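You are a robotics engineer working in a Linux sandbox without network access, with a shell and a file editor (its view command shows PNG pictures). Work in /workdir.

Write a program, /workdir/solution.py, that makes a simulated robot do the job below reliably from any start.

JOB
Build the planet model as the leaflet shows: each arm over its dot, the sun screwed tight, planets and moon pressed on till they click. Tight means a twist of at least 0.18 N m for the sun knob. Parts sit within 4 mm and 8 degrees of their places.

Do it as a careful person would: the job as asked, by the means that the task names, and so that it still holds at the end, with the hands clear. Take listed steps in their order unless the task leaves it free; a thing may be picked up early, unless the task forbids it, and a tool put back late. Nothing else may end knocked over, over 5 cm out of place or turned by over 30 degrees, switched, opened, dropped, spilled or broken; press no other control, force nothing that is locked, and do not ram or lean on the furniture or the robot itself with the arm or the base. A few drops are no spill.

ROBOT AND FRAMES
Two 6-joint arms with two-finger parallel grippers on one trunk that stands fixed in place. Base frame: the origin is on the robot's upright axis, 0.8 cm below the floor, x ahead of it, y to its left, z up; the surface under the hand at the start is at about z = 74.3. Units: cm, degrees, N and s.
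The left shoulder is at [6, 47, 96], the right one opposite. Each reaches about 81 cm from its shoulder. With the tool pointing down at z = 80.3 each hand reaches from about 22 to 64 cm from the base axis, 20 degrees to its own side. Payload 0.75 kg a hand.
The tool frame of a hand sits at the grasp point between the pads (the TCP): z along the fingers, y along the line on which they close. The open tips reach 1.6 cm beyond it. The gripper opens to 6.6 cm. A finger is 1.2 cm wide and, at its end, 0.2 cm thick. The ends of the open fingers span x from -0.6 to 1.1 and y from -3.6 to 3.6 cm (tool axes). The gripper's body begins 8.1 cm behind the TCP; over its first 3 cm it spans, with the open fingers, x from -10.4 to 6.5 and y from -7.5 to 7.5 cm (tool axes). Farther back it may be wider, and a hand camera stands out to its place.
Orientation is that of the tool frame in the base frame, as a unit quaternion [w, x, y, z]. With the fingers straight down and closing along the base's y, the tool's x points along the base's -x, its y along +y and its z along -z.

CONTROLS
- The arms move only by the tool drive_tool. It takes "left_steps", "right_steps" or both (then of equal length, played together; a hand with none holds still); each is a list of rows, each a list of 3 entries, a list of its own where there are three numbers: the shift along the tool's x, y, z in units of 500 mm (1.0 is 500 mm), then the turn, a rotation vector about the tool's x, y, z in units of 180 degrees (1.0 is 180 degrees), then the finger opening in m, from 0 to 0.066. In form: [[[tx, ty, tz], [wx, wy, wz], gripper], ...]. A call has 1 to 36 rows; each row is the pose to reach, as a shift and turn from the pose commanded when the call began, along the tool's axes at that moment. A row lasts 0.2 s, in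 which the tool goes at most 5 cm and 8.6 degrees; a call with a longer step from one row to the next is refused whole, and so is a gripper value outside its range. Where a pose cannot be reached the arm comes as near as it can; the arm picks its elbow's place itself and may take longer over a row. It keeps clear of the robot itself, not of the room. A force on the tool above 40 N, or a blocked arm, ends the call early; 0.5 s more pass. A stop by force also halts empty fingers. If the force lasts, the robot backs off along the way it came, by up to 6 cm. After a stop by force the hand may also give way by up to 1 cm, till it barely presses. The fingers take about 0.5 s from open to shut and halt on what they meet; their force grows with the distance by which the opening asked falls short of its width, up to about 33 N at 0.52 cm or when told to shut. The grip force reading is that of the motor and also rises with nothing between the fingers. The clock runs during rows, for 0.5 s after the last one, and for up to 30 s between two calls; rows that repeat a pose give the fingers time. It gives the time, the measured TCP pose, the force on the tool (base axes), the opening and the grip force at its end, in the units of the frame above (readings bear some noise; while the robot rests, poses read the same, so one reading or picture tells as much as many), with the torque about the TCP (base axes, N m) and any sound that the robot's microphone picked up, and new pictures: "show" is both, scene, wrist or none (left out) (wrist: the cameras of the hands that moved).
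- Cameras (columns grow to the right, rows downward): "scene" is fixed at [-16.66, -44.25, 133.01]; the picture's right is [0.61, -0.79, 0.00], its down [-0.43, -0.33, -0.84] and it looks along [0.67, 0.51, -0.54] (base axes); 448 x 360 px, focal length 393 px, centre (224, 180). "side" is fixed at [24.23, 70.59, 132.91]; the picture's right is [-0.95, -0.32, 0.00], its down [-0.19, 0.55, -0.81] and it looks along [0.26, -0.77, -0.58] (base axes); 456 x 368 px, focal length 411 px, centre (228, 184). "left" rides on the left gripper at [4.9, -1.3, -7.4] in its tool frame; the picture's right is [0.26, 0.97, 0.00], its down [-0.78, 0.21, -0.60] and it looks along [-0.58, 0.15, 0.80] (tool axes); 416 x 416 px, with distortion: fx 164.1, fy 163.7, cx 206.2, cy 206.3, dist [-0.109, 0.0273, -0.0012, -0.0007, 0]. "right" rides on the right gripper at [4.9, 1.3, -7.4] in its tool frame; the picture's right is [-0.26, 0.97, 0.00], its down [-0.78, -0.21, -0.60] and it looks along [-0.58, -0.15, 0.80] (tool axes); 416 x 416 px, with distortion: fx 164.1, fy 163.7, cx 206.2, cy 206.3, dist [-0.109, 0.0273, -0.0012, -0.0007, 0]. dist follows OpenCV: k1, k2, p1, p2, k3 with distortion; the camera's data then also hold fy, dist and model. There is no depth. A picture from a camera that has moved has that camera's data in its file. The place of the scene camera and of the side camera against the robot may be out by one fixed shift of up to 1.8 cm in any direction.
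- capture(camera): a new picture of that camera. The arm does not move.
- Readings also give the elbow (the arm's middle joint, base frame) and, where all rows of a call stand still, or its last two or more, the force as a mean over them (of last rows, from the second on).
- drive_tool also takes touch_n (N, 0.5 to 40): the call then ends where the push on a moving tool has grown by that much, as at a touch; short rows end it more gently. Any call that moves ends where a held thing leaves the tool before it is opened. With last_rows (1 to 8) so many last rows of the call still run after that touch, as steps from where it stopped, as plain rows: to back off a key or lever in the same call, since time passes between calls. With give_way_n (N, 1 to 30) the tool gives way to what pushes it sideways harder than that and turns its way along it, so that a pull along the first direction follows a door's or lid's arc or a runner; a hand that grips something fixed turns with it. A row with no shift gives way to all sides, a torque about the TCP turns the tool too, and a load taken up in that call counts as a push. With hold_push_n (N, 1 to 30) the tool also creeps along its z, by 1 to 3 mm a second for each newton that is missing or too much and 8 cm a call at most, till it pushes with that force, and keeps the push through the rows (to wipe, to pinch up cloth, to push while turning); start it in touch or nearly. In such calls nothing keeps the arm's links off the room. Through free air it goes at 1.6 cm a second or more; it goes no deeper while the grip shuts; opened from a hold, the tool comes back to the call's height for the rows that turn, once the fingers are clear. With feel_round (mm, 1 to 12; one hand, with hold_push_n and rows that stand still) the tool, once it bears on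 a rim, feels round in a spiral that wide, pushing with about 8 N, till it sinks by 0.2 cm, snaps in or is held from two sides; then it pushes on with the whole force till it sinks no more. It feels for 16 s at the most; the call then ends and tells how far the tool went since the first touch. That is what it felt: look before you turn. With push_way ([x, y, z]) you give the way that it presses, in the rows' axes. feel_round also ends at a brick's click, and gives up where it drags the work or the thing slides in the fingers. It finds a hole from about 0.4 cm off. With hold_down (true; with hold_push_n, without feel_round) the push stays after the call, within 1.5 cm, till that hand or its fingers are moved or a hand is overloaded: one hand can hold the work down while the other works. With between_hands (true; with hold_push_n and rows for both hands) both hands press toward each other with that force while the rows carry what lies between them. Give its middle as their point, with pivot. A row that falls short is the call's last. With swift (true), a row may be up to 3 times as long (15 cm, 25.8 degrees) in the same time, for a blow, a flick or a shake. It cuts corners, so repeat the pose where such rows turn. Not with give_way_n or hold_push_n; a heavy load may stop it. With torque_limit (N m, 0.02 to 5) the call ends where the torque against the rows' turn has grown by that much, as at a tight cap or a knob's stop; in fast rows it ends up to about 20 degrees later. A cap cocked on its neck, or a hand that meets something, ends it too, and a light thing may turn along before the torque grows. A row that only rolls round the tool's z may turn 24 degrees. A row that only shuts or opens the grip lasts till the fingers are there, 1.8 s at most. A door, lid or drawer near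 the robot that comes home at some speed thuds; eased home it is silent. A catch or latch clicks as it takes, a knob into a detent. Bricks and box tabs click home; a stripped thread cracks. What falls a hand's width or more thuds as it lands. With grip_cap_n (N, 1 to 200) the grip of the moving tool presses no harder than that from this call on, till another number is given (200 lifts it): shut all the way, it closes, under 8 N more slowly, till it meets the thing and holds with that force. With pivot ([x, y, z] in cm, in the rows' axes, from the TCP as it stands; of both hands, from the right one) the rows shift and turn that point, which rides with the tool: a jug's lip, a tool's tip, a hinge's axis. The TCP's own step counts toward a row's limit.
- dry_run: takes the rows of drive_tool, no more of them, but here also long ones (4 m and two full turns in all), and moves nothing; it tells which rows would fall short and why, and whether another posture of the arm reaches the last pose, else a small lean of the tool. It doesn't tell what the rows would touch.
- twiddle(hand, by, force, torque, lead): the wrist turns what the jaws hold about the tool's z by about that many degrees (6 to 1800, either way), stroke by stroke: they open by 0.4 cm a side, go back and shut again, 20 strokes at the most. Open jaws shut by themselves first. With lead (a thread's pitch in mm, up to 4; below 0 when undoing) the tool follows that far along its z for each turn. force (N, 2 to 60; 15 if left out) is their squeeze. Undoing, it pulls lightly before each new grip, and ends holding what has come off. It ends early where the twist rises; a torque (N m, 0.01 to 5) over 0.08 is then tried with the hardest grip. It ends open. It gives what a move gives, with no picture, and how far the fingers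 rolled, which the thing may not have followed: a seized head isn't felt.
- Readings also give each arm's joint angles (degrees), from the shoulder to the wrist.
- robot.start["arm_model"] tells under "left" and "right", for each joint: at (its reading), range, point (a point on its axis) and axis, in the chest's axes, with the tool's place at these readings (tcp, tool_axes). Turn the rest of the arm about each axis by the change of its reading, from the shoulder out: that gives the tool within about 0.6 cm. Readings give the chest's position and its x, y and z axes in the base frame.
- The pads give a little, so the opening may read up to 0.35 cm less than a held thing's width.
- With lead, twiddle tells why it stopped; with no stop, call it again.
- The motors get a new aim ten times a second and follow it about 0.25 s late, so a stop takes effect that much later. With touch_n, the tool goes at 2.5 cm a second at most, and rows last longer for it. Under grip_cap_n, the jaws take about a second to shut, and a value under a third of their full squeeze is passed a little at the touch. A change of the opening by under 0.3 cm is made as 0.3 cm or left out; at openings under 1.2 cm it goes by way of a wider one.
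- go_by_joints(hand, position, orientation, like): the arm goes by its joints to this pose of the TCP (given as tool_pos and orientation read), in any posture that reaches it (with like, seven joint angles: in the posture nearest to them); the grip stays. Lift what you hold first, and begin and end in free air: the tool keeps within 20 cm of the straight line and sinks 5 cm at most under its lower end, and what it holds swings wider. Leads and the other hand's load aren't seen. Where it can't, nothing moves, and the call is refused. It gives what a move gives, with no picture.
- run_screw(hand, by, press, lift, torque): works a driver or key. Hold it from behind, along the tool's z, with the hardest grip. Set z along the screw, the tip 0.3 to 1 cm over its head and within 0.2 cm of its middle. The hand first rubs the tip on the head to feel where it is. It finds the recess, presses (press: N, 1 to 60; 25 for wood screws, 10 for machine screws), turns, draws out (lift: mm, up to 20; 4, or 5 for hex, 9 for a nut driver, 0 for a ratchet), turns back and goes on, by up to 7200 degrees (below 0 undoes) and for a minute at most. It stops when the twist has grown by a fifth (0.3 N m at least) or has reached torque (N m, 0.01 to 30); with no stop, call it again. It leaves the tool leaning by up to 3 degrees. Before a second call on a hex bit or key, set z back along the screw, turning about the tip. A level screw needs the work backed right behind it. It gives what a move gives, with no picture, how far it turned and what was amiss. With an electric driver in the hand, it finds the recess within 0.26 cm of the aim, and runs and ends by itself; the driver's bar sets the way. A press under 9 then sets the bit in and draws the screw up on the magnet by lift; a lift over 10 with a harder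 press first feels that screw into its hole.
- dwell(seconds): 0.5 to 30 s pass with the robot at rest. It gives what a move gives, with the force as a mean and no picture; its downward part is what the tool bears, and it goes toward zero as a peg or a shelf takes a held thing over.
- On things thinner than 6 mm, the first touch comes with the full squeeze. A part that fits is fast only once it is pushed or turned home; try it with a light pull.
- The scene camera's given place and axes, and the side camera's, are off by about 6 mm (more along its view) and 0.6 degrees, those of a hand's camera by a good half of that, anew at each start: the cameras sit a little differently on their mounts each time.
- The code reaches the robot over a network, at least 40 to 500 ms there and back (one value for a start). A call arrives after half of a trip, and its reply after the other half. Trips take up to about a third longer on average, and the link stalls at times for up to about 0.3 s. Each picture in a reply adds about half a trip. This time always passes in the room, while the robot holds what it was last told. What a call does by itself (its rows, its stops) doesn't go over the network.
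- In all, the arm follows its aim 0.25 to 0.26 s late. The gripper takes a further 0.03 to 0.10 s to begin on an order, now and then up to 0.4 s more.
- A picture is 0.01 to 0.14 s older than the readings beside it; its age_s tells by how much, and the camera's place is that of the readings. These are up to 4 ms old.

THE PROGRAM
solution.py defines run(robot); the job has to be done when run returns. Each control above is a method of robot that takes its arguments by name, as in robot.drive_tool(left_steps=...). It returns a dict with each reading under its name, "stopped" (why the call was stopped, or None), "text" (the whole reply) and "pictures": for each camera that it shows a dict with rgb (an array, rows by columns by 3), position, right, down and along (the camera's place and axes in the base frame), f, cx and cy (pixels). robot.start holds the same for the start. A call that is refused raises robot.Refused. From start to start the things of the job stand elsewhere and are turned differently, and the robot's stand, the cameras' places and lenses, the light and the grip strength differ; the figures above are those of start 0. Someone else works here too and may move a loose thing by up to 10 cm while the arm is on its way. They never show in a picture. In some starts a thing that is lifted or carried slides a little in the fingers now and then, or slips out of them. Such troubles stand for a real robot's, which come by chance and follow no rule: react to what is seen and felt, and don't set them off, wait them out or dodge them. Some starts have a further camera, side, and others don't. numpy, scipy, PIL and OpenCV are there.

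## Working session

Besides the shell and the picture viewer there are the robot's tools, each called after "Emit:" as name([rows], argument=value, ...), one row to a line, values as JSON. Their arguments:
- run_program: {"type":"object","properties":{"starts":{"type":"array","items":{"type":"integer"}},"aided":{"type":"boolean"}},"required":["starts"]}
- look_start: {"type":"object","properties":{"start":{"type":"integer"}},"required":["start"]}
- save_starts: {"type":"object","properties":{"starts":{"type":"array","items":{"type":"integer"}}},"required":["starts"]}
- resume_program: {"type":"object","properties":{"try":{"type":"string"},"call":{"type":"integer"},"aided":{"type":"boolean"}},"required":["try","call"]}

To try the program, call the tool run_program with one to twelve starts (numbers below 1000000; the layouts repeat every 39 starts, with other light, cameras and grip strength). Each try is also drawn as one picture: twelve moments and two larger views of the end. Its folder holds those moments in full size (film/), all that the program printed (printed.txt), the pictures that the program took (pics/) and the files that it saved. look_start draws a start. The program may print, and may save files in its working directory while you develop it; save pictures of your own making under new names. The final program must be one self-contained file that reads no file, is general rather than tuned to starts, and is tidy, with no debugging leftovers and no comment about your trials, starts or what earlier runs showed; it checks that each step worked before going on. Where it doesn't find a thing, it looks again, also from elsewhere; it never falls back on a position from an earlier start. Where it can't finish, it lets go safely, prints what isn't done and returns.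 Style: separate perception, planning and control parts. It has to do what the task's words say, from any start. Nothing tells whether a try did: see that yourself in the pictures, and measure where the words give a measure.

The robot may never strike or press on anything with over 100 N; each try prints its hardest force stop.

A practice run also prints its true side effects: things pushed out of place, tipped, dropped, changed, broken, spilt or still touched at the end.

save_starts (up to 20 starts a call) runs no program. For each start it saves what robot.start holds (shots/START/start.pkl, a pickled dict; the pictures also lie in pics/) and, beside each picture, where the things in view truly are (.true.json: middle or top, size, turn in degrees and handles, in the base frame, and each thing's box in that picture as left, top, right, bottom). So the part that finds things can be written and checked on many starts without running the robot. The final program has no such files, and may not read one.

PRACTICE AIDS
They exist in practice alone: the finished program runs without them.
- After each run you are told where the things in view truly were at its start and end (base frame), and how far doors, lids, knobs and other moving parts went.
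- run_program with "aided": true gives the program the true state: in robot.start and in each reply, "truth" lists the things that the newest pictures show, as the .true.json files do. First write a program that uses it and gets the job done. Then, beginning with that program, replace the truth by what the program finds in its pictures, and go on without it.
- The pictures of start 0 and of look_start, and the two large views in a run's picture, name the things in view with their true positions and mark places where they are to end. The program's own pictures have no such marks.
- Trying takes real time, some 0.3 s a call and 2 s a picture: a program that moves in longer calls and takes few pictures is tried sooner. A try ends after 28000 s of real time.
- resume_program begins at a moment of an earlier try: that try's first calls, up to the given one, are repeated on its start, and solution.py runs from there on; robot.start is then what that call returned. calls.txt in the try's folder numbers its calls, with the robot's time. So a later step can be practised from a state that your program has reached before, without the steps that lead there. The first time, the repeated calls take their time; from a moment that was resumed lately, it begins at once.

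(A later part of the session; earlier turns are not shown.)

Emit:
run_program(starts=[320,321,322,323,324,325,326,327,328,329,330,331])

```text
start 320: the program ran to its end; ended at 1713 s after 1043 calls; force stops 0; side effects: none; picture: runs/058_start320/film.png
truly, at the start (base frame, cm): star dial middle [46.9, -7.2, 80.3], turned -86.0 degrees; saturn arm middle [31.3, 18.3, 78.7], turned -89.0 degrees; jupiter arm middle [30.7, -23.8, 78.1], turned 88.0 degrees; mars arm middle [40.4, 20.8, 77.6], turned -33.0 degrees; earth arm middle [39.1, -31.7, 76.9], turned -86.0 degrees; venus arm middle [41.4, 10.3, 76.3], turned 95.0 degrees; mercury arm middle [45.5, -26.3, 75.7], turned 119.0 degrees; spacer collar middle [46.3, 11.5, 74.6], turned 54.0 degrees; saturn ball middle [54.6, 25.1, 75.4], turned 109.0 degrees; jupiter ball middle [40.5, -40.8, 75.7], turned 162.0 degrees; mars ball middle [53.3, 10.7, 75.0], turned -86.0 degrees; earth ball middle [30.3, -8.9, 75.2], turned -101.0 degrees; moon ball middle [34.8, -37.2, 74.8], turned 105.0 degrees; venus ball middle [27.2, 13.7, 75.1], turned 86.0 degrees; mercury ball middle [61.1, -30.1, 74.9], turned -9.0 degrees; sun knob middle [27.4, 1.1, 76.1], turned 93.0 degrees
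truly, at the end (base frame, cm): star dial middle [46.8, -7.4, 80.3], turned -86.0 degrees; saturn arm middle [46.4, -2.0, 81.6], turned 94.0 degrees; jupiter arm middle [47.1, -11.9, 82.2], turned -86.0 degrees; mars arm middle [49.9, -5.3, 82.8], turned 34.0 degrees; earth arm middle [43.1, -9.9, 83.5], turned -146.0 degrees; venus arm middle [48.7, -8.3, 84.1], turned -26.0 degrees; mercury arm middle [45.5, -6.7, 84.8], turned 154.0 degrees; spacer collar middle [46.9, -7.4, 84.9], turned 8.0 degrees; saturn ball middle [46.0, 4.2, 87.4], turned 109.0 degrees; jupiter ball middle [47.5, -17.4, 87.7], turned -102.0 degrees; mars ball middle [53.7, -2.7, 87.0], turned -58.0 degrees; earth ball middle [41.1, -11.2, 87.1], turned 3.0 degrees; moon ball middle [38.6, -12.9, 86.7], turned 86.0 degrees; venus ball middle [51.5, -9.7, 87.0], turned 73.0 degrees; mercury ball middle [43.4, -5.7, 86.8], turned 20.0 degrees; sun knob middle [46.8, -7.4, 87.7], turned 27.0 degrees
Setback: the fingertips do not meet the mars ball
The planet model is built.

start 321: the program ran to its end; ended at 1960 s after 1057 calls; force stops 0; side effects: none; picture: runs/058_start321/film.png
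truly, at the start (base frame, cm): star dial middle [47.2, 5.2, 81.1], turned -91.0 degrees; saturn arm middle [29.3, 24.4, 79.5], turned -107.0 degrees; jupiter arm middle [30.4, -16.3, 78.9], turned -114.0 degrees; mars arm middle [38.2, 33.5, 78.4], turned 72.0 degrees; earth arm middle [37.3, -18.6, 77.7], turned -91.0 degrees; venus arm middle [46.8, 30.7, 77.1], turned 24.0 degrees; mercury arm middle [47.3, -16.7, 76.5], turned 59.0 degrees; spacer collar middle [48.8, 36.4, 75.3], turned -137.0 degrees; saturn ball middle [58.6, 34.7, 76.2], turned 99.0 degrees; jupiter ball middle [52.9, -27.5, 76.5], turned 120.0 degrees; mars ball middle [57.6, 28.1, 75.8], turned -131.0 degrees; earth ball middle [53.1, -17.8, 75.9], turned -63.0 degrees; moon ball middle [31.5, 0.4, 75.6], turned 178.0 degrees; venus ball middle [31.9, 11.4, 75.9], turned -46.0 degrees; mercury ball middle [42.2, -26.8, 75.7], turned 155.0 degrees; sun knob middle [28.3, 6.0, 76.9], turned 2.0 degrees
truly, at the end (base frame, cm): star dial middle [46.4, 6.0, 81.1], turned -90.0 degrees; saturn arm middle [46.4, 11.3, 82.3], turned 90.0 degrees; jupiter arm middle [46.4, 1.4, 82.9], turned -90.0 degrees; mars arm middle [49.7, 7.9, 83.6], turned 30.0 degrees; earth arm middle [42.5, 3.8, 84.2], turned -150.0 degrees; venus arm middle [48.3, 4.9, 84.9], turned -30.0 degrees; mercury arm middle [45.1, 6.7, 85.5], turned 150.0 degrees; spacer collar middle [46.3, 6.0, 85.7], turned 131.0 degrees; saturn ball middle [46.3, 17.6, 88.2], turned 68.0 degrees; jupiter ball middle [46.4, -4.0, 88.4], turned 149.0 degrees; mars ball middle [53.6, 10.2, 87.8], turned -118.0 degrees; earth ball middle [40.5, 2.6, 87.9], turned -3.0 degrees; moon ball middle [37.9, 1.1, 87.5], turned 178.0 degrees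; venus ball middle [50.9, 3.4, 87.8], turned 104.0 degrees; sun knob middle [46.4, 6.0, 88.5], turned 7.0 degrees
The planet model is built.

start 322: the program ran to its end; ended at 534 s after 349 calls; force stops 0; side effects: none; picture: runs/058_start322/film.png
truly, at the start (base frame, cm): star dial middle [51.4, 5.3, 80.6], turned 2.0 degrees; saturn arm middle [36.3, 28.8, 79.2], turned -96.0 degrees; jupiter arm middle [31.0, -18.6, 78.6], turned -96.0 degrees; mars arm middle [42.4, 29.2, 78.0], turned -96.0 degrees; earth arm middle [39.3, -25.8, 77.0], turned 170.0 degrees; venus arm middle [48.3, 28.7, 76.6], turned -96.0 degrees; mercury arm middle [51.2, -14.2, 76.0], turned 145.0 degrees; spacer collar middle [53.6, 24.5, 74.9], turned -120.0 degrees; saturn ball middle [56.1, 31.7, 75.7], turned -20.0 degrees; jupiter ball middle [55.2, -22.3, 76.0], turned 176.0 degrees; mars ball middle [45.6, 38.1, 75.3], turned -176.0 degrees; earth ball middle [35.6, -15.3, 75.5], turned 55.0 degrees; moon ball middle [59.6, -30.0, 75.1], turned -112.0 degrees; venus ball middle [40.7, 37.8, 75.4], turned -110.0 degrees; mercury ball middle [44.9, -13.3, 75.2], turned 32.0 degrees; sun knob middle [29.9, 1.3, 76.4], turned 89.0 degrees
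truly, at the end (base frame, cm): star dial middle [50.5, 4.0, 80.6], turned 1.0 degrees; saturn arm middle [45.1, 4.0, 81.9], turned -179.0 degrees; jupiter arm middle [55.0, 4.1, 82.5], turned 1.0 degrees; mars arm middle [48.5, 7.3, 83.2], turned 121.0 degrees; earth arm middle [52.8, 0.1, 83.7], turned -59.0 degrees; venus arm middle [35.9, -2.1, 76.6], turned 148.0 degrees; mercury arm middle [51.2, -14.2, 76.0], turned 145.0 degrees; spacer collar middle [53.6, 24.5, 74.9], turned -120.0 degrees; saturn ball middle [56.1, 31.7, 75.7], turned -20.0 degrees; jupiter ball middle [55.2, -22.3, 76.0], turned 176.0 degrees; mars ball middle [45.6, 38.1, 75.3], turned -176.0 degrees; earth ball middle [35.6, -15.3, 75.5], turned 55.0 degrees; moon ball middle [59.6, -30.0, 75.1], turned -112.0 degrees; venus ball middle [40.7, 37.9, 75.4], turned -110.0 degrees; mercury ball middle [44.9, -13.3, 75.2], turned 32.0 degrees; sun knob middle [29.9, 1.3, 76.4], turned 89.0 degrees
Setback: stopped in row 4 (left hand): the held thing left the tool; the commanded pose is now the measured one
Setback: a place is out of the right hand's reach
Setback: there is no way to bring the venus arm to its seat
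Setback: there is no way to bring the venus arm to its seat
Setback: there is no way to bring the venus arm to its seat
Not done: venus arm, mercury arm, spacer collar, sun knob, venus ball, mercury ball, mars ball, moon ball, earth ball, saturn ball, jupiter ball

start 323: the program ran to its end; ended at 1421 s after 920 calls; force stops 0; side effects: none; picture: runs/058_start323/film.png
truly, at the start (base frame, cm): star dial middle [50.0, 6.2, 80.9], turned -95.0 degrees; saturn arm middle [36.7, 31.0, 79.5], turned -95.0 degrees; jupiter arm middle [46.5, -14.0, 78.7], turned -87.0 degrees; mars arm middle [43.7, 34.9, 78.3], turned 77.0 degrees; earth arm middle [33.4, 11.2, 77.3], turned 96.0 degrees; venus arm middle [48.7, 31.2, 77.0], turned -95.0 degrees; mercury arm middle [53.3, -21.6, 76.3], turned 106.0 degrees; spacer collar middle [55.7, 30.0, 75.2], turned 128.0 degrees; saturn ball middle [61.5, 24.5, 76.0], turned 160.0 degrees; jupiter ball middle [61.0, -22.4, 76.3], turned 23.0 degrees; mars ball middle [49.0, 37.9, 75.6], turned 42.0 degrees; earth ball middle [31.6, -5.4, 75.8], turned -47.0 degrees; moon ball middle [54.9, -29.3, 74.6], turned -102.0 degrees; venus ball middle [55.8, 36.4, 75.7], turned 86.0 degrees; mercury ball middle [41.6, -25.0, 75.5], turned -109.0 degrees; sun knob middle [31.0, 1.5, 76.7], turned -7.0 degrees
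truly, at the end (base frame, cm): star dial middle [49.5, 6.2, 80.9], turned -95.0 degrees; saturn arm middle [49.9, 11.5, 82.2], turned 85.0 degrees; jupiter arm middle [49.1, 1.6, 82.8], turned -95.0 degrees; mars arm middle [52.9, 7.8, 83.4], turned 25.0 degrees; earth arm middle [45.4, 4.3, 84.1], turned -155.0 degrees; venus arm middle [51.3, 5.0, 84.7], turned -35.0 degrees; mercury arm middle [48.3, 7.0, 85.4], turned 145.0 degrees; spacer collar middle [49.5, 6.2, 85.5], turned 68.0 degrees; saturn ball middle [50.4, 17.7, 88.0], turned 145.0 degrees; jupiter ball middle [48.6, -3.8, 88.3], turned 37.0 degrees; mars ball middle [57.1, 9.8, 87.6], turned 72.0 degrees; earth ball middle [43.3, 3.3, 87.7], turned 179.0 degrees; moon ball middle [40.6, 2.0, 87.3], turned -113.0 degrees; venus ball middle [53.8, 3.2, 87.7], turned 41.0 degrees; mercury ball middle [46.4, 8.4, 87.4], turned -72.0 degrees; sun knob middle [49.5, 6.2, 88.3], turned -59.0 degrees
The planet model is built.

start 324: the program ran to its end; ended at 1978 s after 1123 calls; force stops 0; side effects: none; picture: runs/058_start324/film.png
truly, at the start (base frame, cm): star dial middle [48.0, 3.8, 81.3], turned -85.0 degrees; saturn arm middle [31.1, 12.4, 79.7], turned 93.0 degrees; jupiter arm middle [32.3, -20.5, 79.1], turned -63.0 degrees; mars arm middle [35.7, 30.8, 78.6], turned 132.0 degrees; earth arm middle [45.6, -12.5, 77.6], turned -179.0 degrees; venus arm middle [44.5, 31.3, 77.3], turned -77.0 degrees; mercury arm middle [51.0, -20.3, 76.6], turned 139.0 degrees; spacer collar middle [50.9, 31.0, 75.5], turned 91.0 degrees; saturn ball middle [45.7, 23.8, 76.4], turned 11.0 degrees; jupiter ball middle [59.3, -12.4, 76.7], turned -65.0 degrees; mars ball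 middle [52.8, 20.4, 76.0], turned 172.0 degrees; earth ball middle [63.6, -28.0, 76.1], turned -176.0 degrees; moon ball middle [58.5, -23.1, 75.8], turned 172.0 degrees; venus ball middle [27.2, 34.3, 76.1], turned -8.0 degrees; mercury ball middle [39.4, -29.4, 75.9], turned -96.0 degrees; sun knob middle [32.3, -10.3, 77.1], turned 25.0 degrees
truly, at the end (base frame, cm): star dial middle [47.8, 3.6, 81.3], turned -86.0 degrees; saturn arm middle [47.5, 9.0, 82.5], turned 94.0 degrees; jupiter arm middle [48.1, -0.9, 83.1], turned -86.0 degrees; mars arm middle [51.0, 5.8, 83.8], turned 34.0 degrees; earth arm middle [44.1, 1.2, 84.4], turned -146.0 degrees; venus arm middle [49.8, 2.7, 85.1], turned -26.0 degrees; mercury arm middle [46.5, 4.3, 85.7], turned 153.0 degrees; spacer collar middle [47.8, 3.6, 85.9], turned -9.0 degrees; saturn ball middle [47.1, 15.2, 88.4], turned 11.0 degrees; jupiter ball middle [48.5, -6.3, 88.6], turned -46.0 degrees; mars ball middle [54.8, 8.3, 87.9], turned -157.0 degrees; earth ball middle [42.2, -0.1, 88.1], turned -129.0 degrees; moon ball middle [39.7, -1.8, 87.7], turned -159.0 degrees; venus ball middle [52.5, 1.4, 88.0], turned -158.0 degrees; mercury ball middle [44.4, 5.4, 87.8], turned -19.0 degrees; sun knob middle [47.8, 3.6, 88.6], turned -34.0 degrees
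Setback: the jupiter ball does not go over its pin
Setback: the jupiter ball does not go over its pin
The planet model is built.

start 325: the program ran to its end; ended at 2010 s after 1237 calls; force stops 0; side effects: none; picture: runs/058_start325/film.png
truly, at the start (base frame, cm): star dial middle [53.3, 3.0, 81.6], turned -96.0 degrees; saturn arm middle [48.2, 19.5, 80.1], turned -3.0 degrees; jupiter arm middle [37.7, -23.5, 79.4], turned -81.0 degrees; mars arm middle [43.2, 25.5, 79.0], turned -7.0 degrees; earth arm middle [47.6, -24.8, 78.0], turned -123.0 degrees; venus arm middle [57.9, 30.5, 77.7], turned -156.0 degrees; mercury arm middle [59.4, -28.3, 77.0], turned -64.0 degrees; spacer collar middle [66.3, 24.1, 75.9], turned 118.0 degrees; saturn ball middle [66.1, 29.7, 76.8], turned -96.0 degrees; jupiter ball middle [53.0, -15.6, 77.1], turned 28.0 degrees; mars ball middle [50.2, 36.3, 76.3], turned -107.0 degrees; earth ball middle [60.1, -13.3, 76.5], turned 11.0 degrees; moon ball middle [32.0, -16.0, 76.1], turned 79.0 degrees; venus ball middle [60.7, 19.5, 76.5], turned 11.0 degrees; mercury ball middle [64.7, -22.9, 76.2], turned 29.0 degrees; sun knob middle [58.8, -19.4, 77.5], turned 13.0 degrees
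truly, at the end (base frame, cm): star dial middle [52.9, 3.2, 81.6], turned -96.0 degrees; saturn arm middle [53.4, 8.6, 82.9], turned 84.0 degrees; jupiter arm middle [52.4, -1.3, 83.5], turned -96.0 degrees; mars arm middle [56.3, 4.8, 84.2], turned 25.0 degrees; earth arm middle [48.8, 1.4, 84.8], turned -156.0 degrees; venus arm middle [54.7, 2.0, 85.4], turned -35.0 degrees; mercury arm middle [51.7, 4.1, 86.1], turned 144.0 degrees; spacer collar middle [52.9, 3.2, 86.3], turned 73.0 degrees; saturn ball middle [54.0, 14.7, 88.8], turned -111.0 degrees; jupiter ball middle [51.9, -6.7, 89.0], turned -66.0 degrees; mars ball middle [60.5, 6.7, 88.3], turned -65.0 degrees; earth ball middle [46.7, 0.4, 88.4], turned 10.0 degrees; moon ball middle [44.0, -0.8, 88.1], turned 34.0 degrees; venus ball middle [57.1, 0.2, 88.4], turned -2.0 degrees; mercury ball middle [49.8, 5.4, 88.2], turned 69.0 degrees; sun knob middle [52.9, 3.2, 89.0], turned -79.0 degrees
The planet model is built.

start 326: the program ran to its end; ended at 1557 s after 1027 calls; force stops 0; side effects: none; picture: runs/058_start326/film.png
truly, at the start (base frame, cm): star dial middle [48.2, -0.1, 79.9], turned -91.0 degrees; saturn arm middle [33.0, 23.6, 78.5], turned -91.0 degrees; jupiter arm middle [32.5, -24.1, 77.9], turned -91.0 degrees; mars arm middle [39.0, 24.7, 77.3], turned -91.0 degrees; earth arm middle [38.5, -24.0, 76.5], turned -91.0 degrees; venus arm middle [47.3, 18.3, 76.0], turned -125.0 degrees; mercury arm middle [51.2, -32.7, 75.3], turned 175.0 degrees; spacer collar middle [46.8, 33.0, 74.2], turned 124.0 degrees; saturn ball middle [57.8, 31.1, 75.0], turned 52.0 degrees; jupiter ball middle [53.2, -23.5, 75.3], turned -113.0 degrees; mars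 ball middle [56.1, 24.4, 74.6], turned 74.0 degrees; earth ball middle [68.5, -28.9, 73.7], turned 32.0 degrees; moon ball middle [44.1, -28.6, 74.4], turned -78.0 degrees; venus ball middle [38.0, 16.1, 74.7], turned 71.0 degrees; mercury ball middle [30.4, -6.1, 74.5], turned 19.0 degrees; sun knob middle [33.3, -12.1, 75.7], turned -91.0 degrees
truly, at the end (base frame, cm): star dial middle [47.7, 0.0, 79.9], turned -89.0 degrees; saturn arm middle [47.7, 5.3, 81.2], turned 91.0 degrees; jupiter arm middle [47.8, -4.6, 81.8], turned -90.0 degrees; mars arm middle [51.0, 1.9, 82.4], turned 31.0 degrees; earth arm middle [43.9, -2.3, 83.1], turned -149.0 degrees; venus arm middle [49.7, -1.1, 83.7], turned -29.0 degrees; mercury arm middle [46.5, 0.7, 84.4], turned 151.0 degrees; spacer collar middle [47.8, 0.0, 84.5], turned 28.0 degrees; saturn ball middle [47.5, 11.5, 87.1], turned 37.0 degrees; jupiter ball middle [47.8, -10.1, 87.3], turned -114.0 degrees; mars ball middle [54.9, 4.3, 86.6], turned 15.0 degrees; earth ball middle [41.9, -3.5, 86.7], turned 2.0 degrees; venus ball middle [52.3, -2.6, 86.7], turned 103.0 degrees; mercury ball middle [44.4, 1.8, 86.4], turned 48.0 degrees; sun knob middle [47.7, 0.0, 87.3], turned 168.0 degrees
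The planet model is built.

start 327: the program ran to its end; ended at 2299 s after 1271 calls; force stops 0; side effects: none; picture: runs/058_start327/film.png
truly, at the start (base frame, cm): star dial middle [54.5, -0.1, 80.1], turned 101.0 degrees; saturn arm middle [34.1, 22.8, 78.7], turned -84.0 degrees; jupiter arm middle [38.7, -24.6, 78.1], turned -84.0 degrees; mars arm middle [39.9, 24.6, 77.5], turned -84.0 degrees; earth arm middle [44.7, -24.0, 76.8], turned -84.0 degrees; venus arm middle [58.6, 29.7, 76.2], turned 3.0 degrees; mercury arm middle [69.4, -24.2, 75.5], turned -115.0 degrees; spacer collar middle [57.2, 19.8, 74.4], turned -116.0 degrees; jupiter ball middle [56.2, -30.6, 75.6], turned 96.0 degrees; mars ball middle [53.2, 18.8, 74.8], turned 173.0 degrees; earth ball middle [57.4, -25.0, 75.0], turned 64.0 degrees; moon ball middle [46.5, -32.3, 74.6], turned -23.0 degrees; venus ball middle [35.4, 32.8, 74.9], turned 170.0 degrees; mercury ball middle [34.3, 3.3, 74.7], turned -105.0 degrees; sun knob middle [50.6, -20.0, 75.9], turned 137.0 degrees; green project board middle [49.5, 0.7, 73.7], turned -84.0 degrees
truly, at the end (base frame, cm): star dial middle [54.6, -0.3, 80.1], turned 101.0 degrees; saturn arm middle [55.6, -5.5, 81.4], turned -79.0 degrees; jupiter arm middle [53.7, 4.2, 82.0], turned 101.0 degrees; mars arm middle [51.7, -2.7, 82.7], turned -140.0 degrees; earth arm middle [58.0, 2.7, 83.3], turned 41.0 degrees; venus arm middle [52.5, 0.5, 83.9], turned 161.0 degrees; mercury arm middle [56.0, -0.7, 84.6], turned -19.0 degrees; spacer collar middle [54.6, -0.3, 84.7], turned -144.0 degrees; saturn ball middle [56.8, -11.6, 87.3], turned -51.0 degrees; jupiter ball middle [52.7, 9.6, 87.5], turned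 134.0 degrees; mars ball middle [48.2, -5.7, 86.8], turned -172.0 degrees; earth ball middle [59.7, 4.2, 86.9], turned -1.0 degrees; moon ball middle [62.0, 6.2, 86.6], turned 97.0 degrees; venus ball middle [49.7, 1.5, 86.9], turned 95.0 degrees; mercury ball middle [58.2, -1.5, 86.7], turned -109.0 degrees; sun knob middle [54.6, -0.3, 87.5], turned 127.0 degrees
The planet model is built.

start 328: the program ran to its end; ended at 1885 s after 1177 calls; force stops 0; side effects: none; picture: runs/058_start328/film.png
truly, at the start (base frame, cm): star dial middle [51.2, 0.6, 79.6], turned -87.0 degrees; saturn arm middle [34.6, 23.3, 78.3], turned -87.0 degrees; jupiter arm middle [35.8, -27.4, 77.4], turned -102.0 degrees; mars arm middle [40.5, 24.8, 77.0], turned -87.0 degrees; earth arm middle [44.9, -25.7, 76.0], turned 107.0 degrees; venus arm middle [54.0, 20.1, 75.7], turned 103.0 degrees; mercury arm middle [54.6, -16.6, 75.0], turned -37.0 degrees; spacer collar middle [30.8, 10.5, 73.6], turned 72.0 degrees; saturn ball middle [54.4, 30.6, 74.8], turned -137.0 degrees; jupiter ball middle [55.4, -31.0, 75.1], turned 41.0 degrees; mars ball middle [43.7, 34.0, 74.4], turned 66.0 degrees; earth ball middle [36.1, -5.3, 74.5], turned 2.0 degrees; moon ball middle [65.5, -32.3, 74.1], turned -158.0 degrees; venus ball middle [32.5, -1.8, 74.5], turned 28.0 degrees; mercury ball middle [65.3, -18.2, 74.3], turned 159.0 degrees; sun knob middle [37.1, -12.4, 75.5], turned -87.0 degrees
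truly, at the end (base frame, cm): star dial middle [50.8, 0.8, 79.6], turned -87.0 degrees; saturn arm middle [50.5, 6.2, 80.9], turned 93.0 degrees; jupiter arm middle [51.0, -3.7, 81.5], turned -87.0 degrees; mars arm middle [53.9, 2.9, 82.2], turned 33.0 degrees; earth arm middle [47.0, -1.6, 82.8], turned -147.0 degrees; venus arm middle [52.7, -0.2, 83.5], turned -27.0 degrees; mercury arm middle [49.5, 1.5, 84.1], turned 153.0 degrees; spacer collar middle [50.8, 0.8, 84.3], turned 173.0 degrees; saturn ball middle [50.2, 12.4, 86.8], turned -167.0 degrees; jupiter ball middle [51.3, -9.2, 87.0], turned 39.0 degrees; mars ball middle [57.8, 5.4, 86.3], turned 136.0 degrees; earth ball middle [45.1, -2.9, 86.5], turned 1.0 degrees; moon ball middle [42.6, -4.6, 86.1], turned -113.0 degrees; venus ball middle [55.4, -1.6, 86.4], turned 0.0 degrees; mercury ball middle [47.4, 2.5, 86.2], turned 163.0 degrees; sun knob middle [50.8, 0.8, 87.0], turned -167.0 degrees
Setback: the venus ball does not go over its pin
The planet model is built.

start 329: the program ran to its end; ended at 1446 s after 907 calls; force stops 0; side effects: none; picture: runs/058_start329/film.png
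truly, at the start (base frame, cm): star dial middle [47.4, 9.7, 80.2], turned -85.0 degrees; saturn arm middle [28.5, 32.9, 78.8], turned -84.0 degrees; jupiter arm middle [31.0, -2.5, 78.0], turned 96.0 degrees; mars arm middle [34.3, 34.8, 77.5], turned -84.0 degrees; earth arm middle [39.8, -13.7, 76.8], turned -84.0 degrees; venus arm middle [46.4, 29.5, 76.2], turned 100.0 degrees; mercury arm middle [46.3, -19.3, 75.6], turned -156.0 degrees; spacer collar middle [45.5, 42.9, 74.5], turned 102.0 degrees; saturn ball middle [54.8, 44.1, 75.3], turned 148.0 degrees; jupiter ball middle [64.2, -18.9, 75.6], turned 58.0 degrees; mars ball middle [40.0, 41.5, 74.9], turned -169.0 degrees; earth ball middle [31.5, 7.0, 75.1], turned -150.0 degrees; moon ball middle [31.8, -17.2, 74.7], turned -82.0 degrees; venus ball middle [41.1, 27.4, 75.0], turned -170.0 degrees; mercury ball middle [59.2, -19.5, 74.8], turned -175.0 degrees; sun knob middle [27.9, 12.6, 76.0], turned 158.0 degrees
truly, at the end (base frame, cm): star dial middle [47.2, 9.8, 80.2], turned -85.0 degrees; saturn arm middle [46.8, 15.1, 81.4], turned 94.0 degrees; jupiter arm middle [47.5, 5.2, 82.1], turned -86.0 degrees; mars arm middle [50.3, 11.9, 82.7], turned 35.0 degrees; earth arm middle [43.5, 7.2, 83.4], turned -145.0 degrees; venus arm middle [49.2, 8.8, 84.0], turned -26.0 degrees; mercury arm middle [45.9, 10.4, 84.6], turned 154.0 degrees; spacer collar middle [47.1, 9.8, 84.8], turned -18.0 degrees; saturn ball middle [46.3, 21.3, 87.3], turned 118.0 degrees; jupiter ball middle [47.9, -0.2, 87.6], turned 76.0 degrees; mars ball middle [54.1, 14.5, 86.9], turned 109.0 degrees; earth ball middle [41.6, 5.9, 87.0], turned -178.0 degrees; moon ball middle [39.1, 4.2, 86.6], turned -124.0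 degrees; venus ball middle [51.9, 7.5, 86.9], turned 145.0 degrees; mercury ball middle [43.8, 11.4, 86.7], turned -144.0 degrees; sun knob middle [47.2, 9.7, 87.6], turned 121.0 degrees
Setback: the venus arm is not where it was
The planet model is built.

start 330: the program ran to its end; ended at 1456 s after 981 calls; force stops 0; side effects: none; picture: runs/058_start330/film.png
truly, at the start (base frame, cm): star dial middle [50.0, 6.6, 81.3], turned -88.0 degrees; saturn arm middle [33.6, 29.6, 79.9], turned -88.0 degrees; jupiter arm middle [35.5, -15.3, 79.1], turned 90.0 degrees; mars arm middle [47.4, 34.5, 78.7], turned 61.0 degrees; earth arm middle [50.4, -19.8, 77.7], turned -173.0 degrees; venus arm middle [32.2, 1.7, 77.4], turned -139.0 degrees; mercury arm middle [50.0, -25.9, 76.7], turned -2.0 degrees; spacer collar middle [31.6, 18.2, 75.6], turned 132.0 degrees; saturn ball middle [57.0, 33.8, 76.5], turned -176.0 degrees; jupiter ball middle [65.4, -19.9, 76.8], turned 82.0 degrees; mars ball middle [56.2, 39.8, 76.0], turned 62.0 degrees; earth ball middle [61.9, -24.7, 76.2], turned 13.0 degrees; moon ball middle [30.4, -6.1, 74.8], turned -70.0 degrees; venus ball middle [38.2, 29.8, 76.2], turned -16.0 degrees; mercury ball middle [55.2, -24.5, 75.9], turned 34.0 degrees; sun knob middle [43.0, -10.7, 77.2], turned 121.0 degrees
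truly, at the end (base frame, cm): star dial middle [49.6, 6.9, 81.3], turned -85.0 degrees; saturn arm middle [49.2, 12.3, 82.6], turned 94.0 degrees; jupiter arm middle [50.0, 2.4, 83.2], turned -86.0 degrees; mars arm middle [52.7, 9.1, 83.9], turned 35.0 degrees; earth arm middle [45.9, 4.4, 84.5], turned -146.0 degrees; venus arm middle [51.6, 6.0, 85.1], turned -26.0 degrees; mercury arm middle [48.3, 7.6, 85.8], turned 154.0 degrees; spacer collar middle [49.6, 7.0, 86.0], turned 40.0 degrees; saturn ball middle [48.7, 18.5, 88.5], turned 168.0 degrees; jupiter ball middle [50.4, -3.0, 88.7], turned 96.0 degrees; mars ball middle [56.5, 11.7, 88.0], turned 61.0 degrees; earth ball middle [44.0, 3.1, 88.1], turned 44.0 degrees; moon ball middle [41.5, 1.4, 87.8], turned -127.0 degrees; venus ball middle [54.3, 4.7, 88.1], turned -151.0 degrees; mercury ball middle [46.2, 8.6, 87.9], turned 104.0 degrees; sun knob middle [49.6, 6.9, 88.7], turned 47.0 degrees
The planet model is built.

start 331: the program ran to its end; ended at 1468 s after 914 calls; force stops 0; side effects: none; picture: runs/058_start331/film.png
truly, at the start (base frame, cm): star dial middle [45.9, 7.4, 80.0], turned -87.0 degrees; saturn arm middle [28.0, 29.2, 78.7], turned -67.0 degrees; jupiter arm middle [29.9, -15.0, 77.8], turned -96.0 degrees; mars arm middle [35.4, 31.7, 77.4], turned -87.0 degrees; earth arm middle [37.6, -17.0, 76.7], turned -87.0 degrees; venus arm middle [41.4, 32.1, 76.1], turned -87.0 degrees; mercury arm middle [43.5, -15.2, 75.4], turned -87.0 degrees; spacer collar middle [35.9, 40.7, 74.3], turned 173.0 degrees; saturn ball middle [48.3, 39.0, 75.2], turned -110.0 degrees; jupiter ball middle [57.0, -8.2, 75.5], turned 24.0 degrees; mars ball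 middle [57.5, 24.2, 74.7], turned -101.0 degrees; earth ball middle [47.7, -15.8, 74.9], turned 60.0 degrees; moon ball middle [57.9, -25.5, 74.5], turned 166.0 degrees; venus ball middle [38.8, 24.1, 74.9], turned -121.0 degrees; mercury ball middle [49.5, -23.6, 74.6], turned 80.0 degrees; sun knob middle [28.6, 7.4, 75.9], turned -58.0 degrees
truly, at the end (base frame, cm): star dial middle [45.9, 7.4, 80.0], turned -87.0 degrees; saturn arm middle [45.7, 12.8, 81.3], turned 93.0 degrees; jupiter arm middle [46.2, 2.9, 81.9], turned -87.0 degrees; mars arm middle [49.1, 9.5, 82.6], turned 33.0 degrees; earth arm middle [42.2, 5.0, 83.2], turned -147.0 degrees; venus arm middle [47.9, 6.4, 83.8], turned -27.0 degrees; mercury arm middle [44.6, 8.1, 84.5], turned 152.0 degrees; spacer collar middle [45.9, 7.4, 84.7], turned 48.0 degrees; saturn ball middle [45.4, 19.0, 87.2], turned -126.0 degrees; jupiter ball middle [46.4, -2.6, 87.4], turned 55.0 degrees; mars ball middle [53.0, 12.0, 86.7], turned -131.0 degrees; earth ball middle [40.2, 3.7, 86.8], turned 106.0 degrees; moon ball middle [37.7, 2.1, 86.5], turned -164.0 degrees; venus ball middle [50.6, 5.0, 86.8], turned 179.0 degrees; mercury ball middle [42.6, 9.2, 86.6], turned 112.0 degrees; sun knob middle [45.9, 7.4, 87.4], turned -59.0 degrees
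The planet model is built.
```

```bash
cd /workdir; ls runs | tail -14; ls runs/058_start321 runs/058_start321/film; cat runs/058_start322/printed.txt; diff solution.py bak/final_a.py && echo same
```

```text
057_start145
057_start148
058_start320
058_start321
058_start322
058_start323
058_start324
058_start325
058_start326
058_start327
058_start328
058_start329
058_start330
058_start331
runs/058_start321:
calls.txt
film
film.png
pics
printed.txt
solution.py

runs/058_start321/film:
00_0s.png
01_61s.png
02_103s.png
03_198s.png
04_305s.png
05_470s.png
06_650s.png
07_907s.png
08_1120s.png
09_1379s.png
10_1611s.png
11_1960s.png
Setback: stopped in row 4 (left hand): the held thing left the tool; the commanded pose is now the measured one
Setback: a place is out of the right hand's reach
Setback: there is no way to bring the venus arm to its seat
Setback: there is no way to bring the venus arm to its seat
Setback: there is no way to bring the venus arm to its seat
Not done: venus arm, mercury arm, spacer collar, sun knob, venus ball, mercury ball, mars ball, moon ball, earth ball, saturn ball, jupiter ball
same
```

View /workdir/runs/058_start321/film.png

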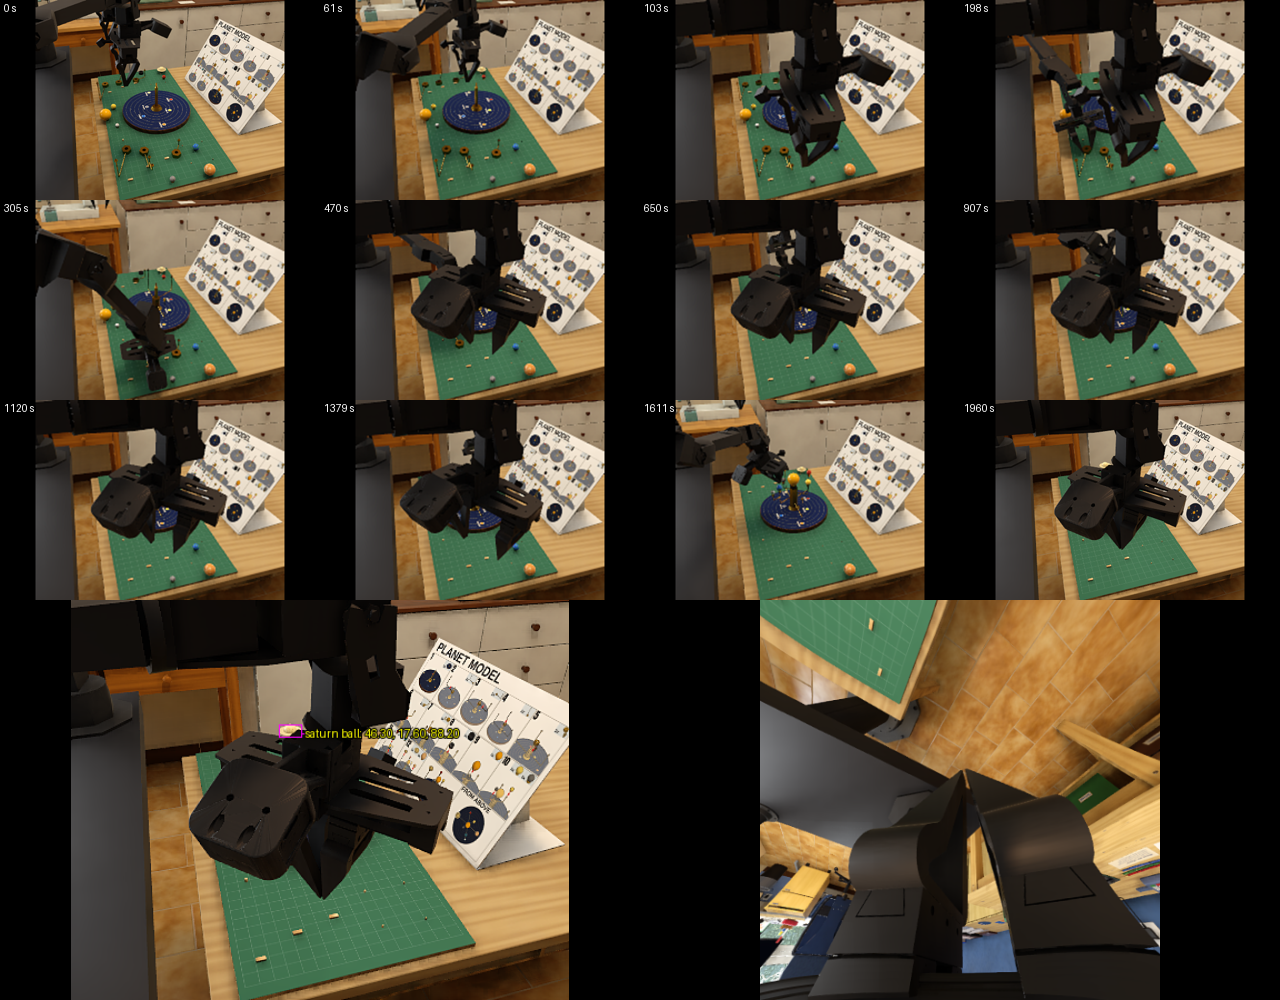

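View /workdir/runs/058_start326/film.png

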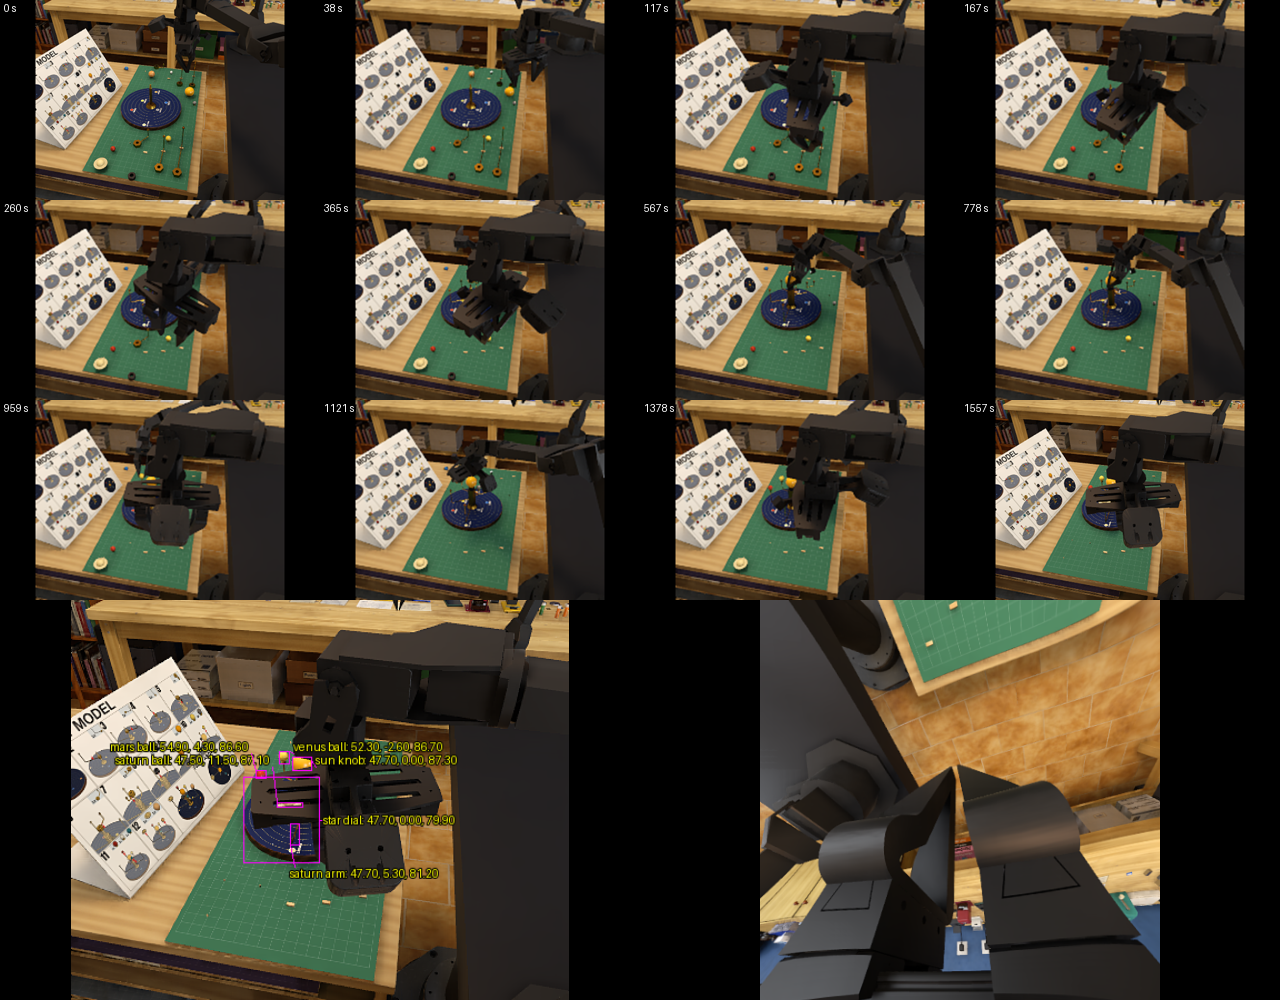

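View /workdir/runs/058_start322/film.png

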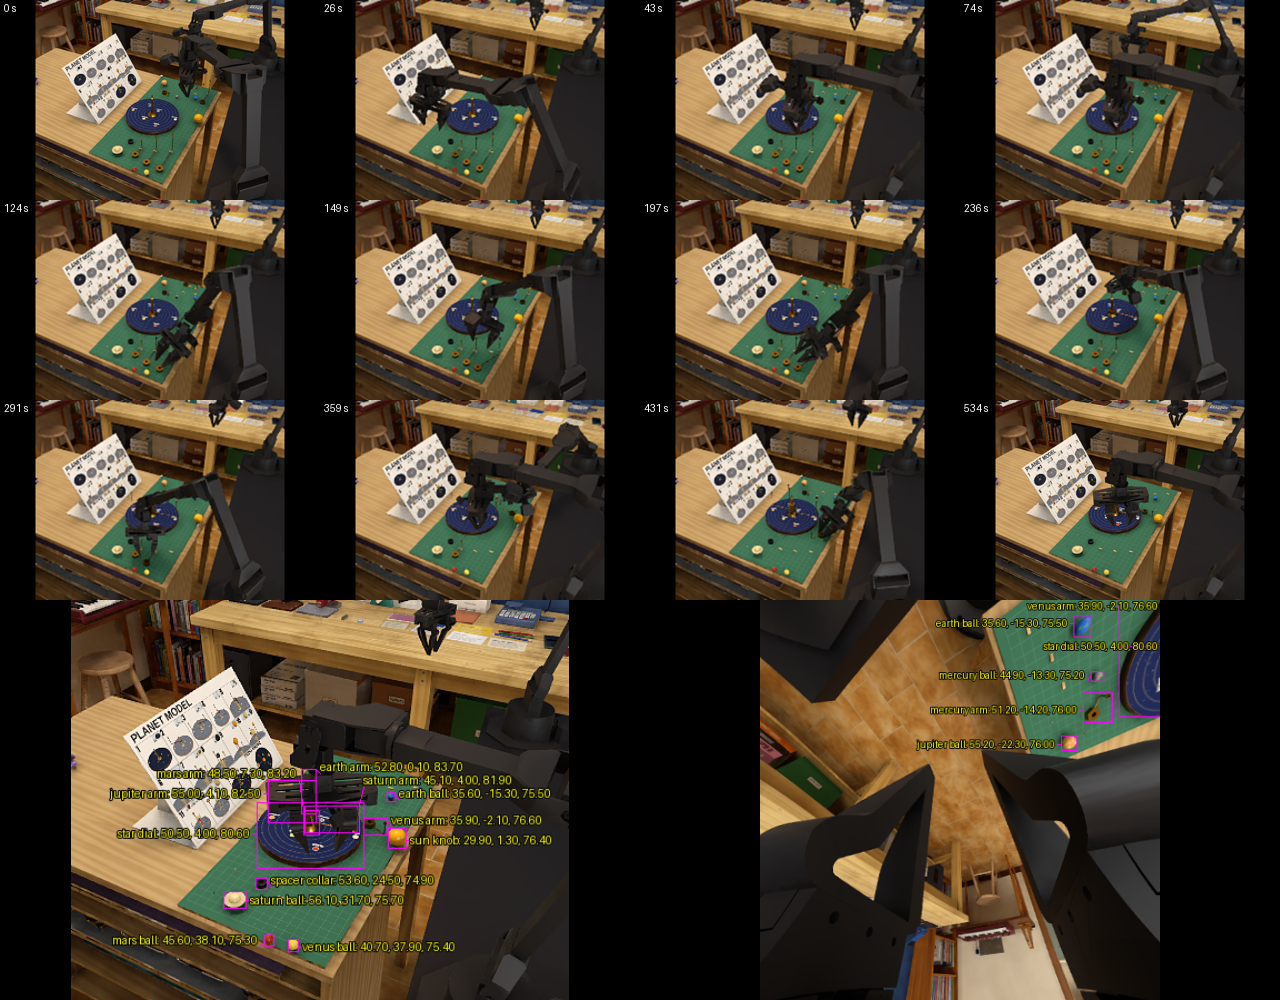

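```bash
cd /workdir; for s in 321 326; do ls runs/058_start$s/pics | grep png | tail -8; cat runs/058_start$s/printed.txt; done; cat > /tmp/m.py <<'E'
import glob,cv2,numpy as np
rows=[]
for s in (321,326):
    f=sorted(glob.glob(f'/workdir/runs/058_start{s}/pics/*.png'))
    f=[x for x in f if 'left' in x or 'right' in x][-3:]
    print(f)
    rows.append(np.hstack([cv2.resize(cv2.imread(x),None,fx=1.5,fy=1.5,interpolation=cv2.INTER_CUBIC) for x in f]))
cv2.imwrite('/workdir/tmp/a.png',np.vstack(rows))
E
python /tmp/m.py
```

```text
976_right.png
978_right.png
980_right.png
985_right.png
987_right.png
989_right.png
996_right.png
999_right.png
The planet model is built.
966_left.png
972_left.png
974_left.png
976_left.png
986_left.png
988_left.png
990_left.png
994_left.png
The planet model is built.
['/workdir/runs/058_start321/pics/989_right.png', '/workdir/runs/058_start321/pics/996_right.png', '/workdir/runs/058_start321/pics/999_right.png']
['/workdir/runs/058_start326/pics/988_left.png', '/workdir/runs/058_start326/pics/990_left.png', '/workdir/runs/058_start326/pics/994_left.png']
```

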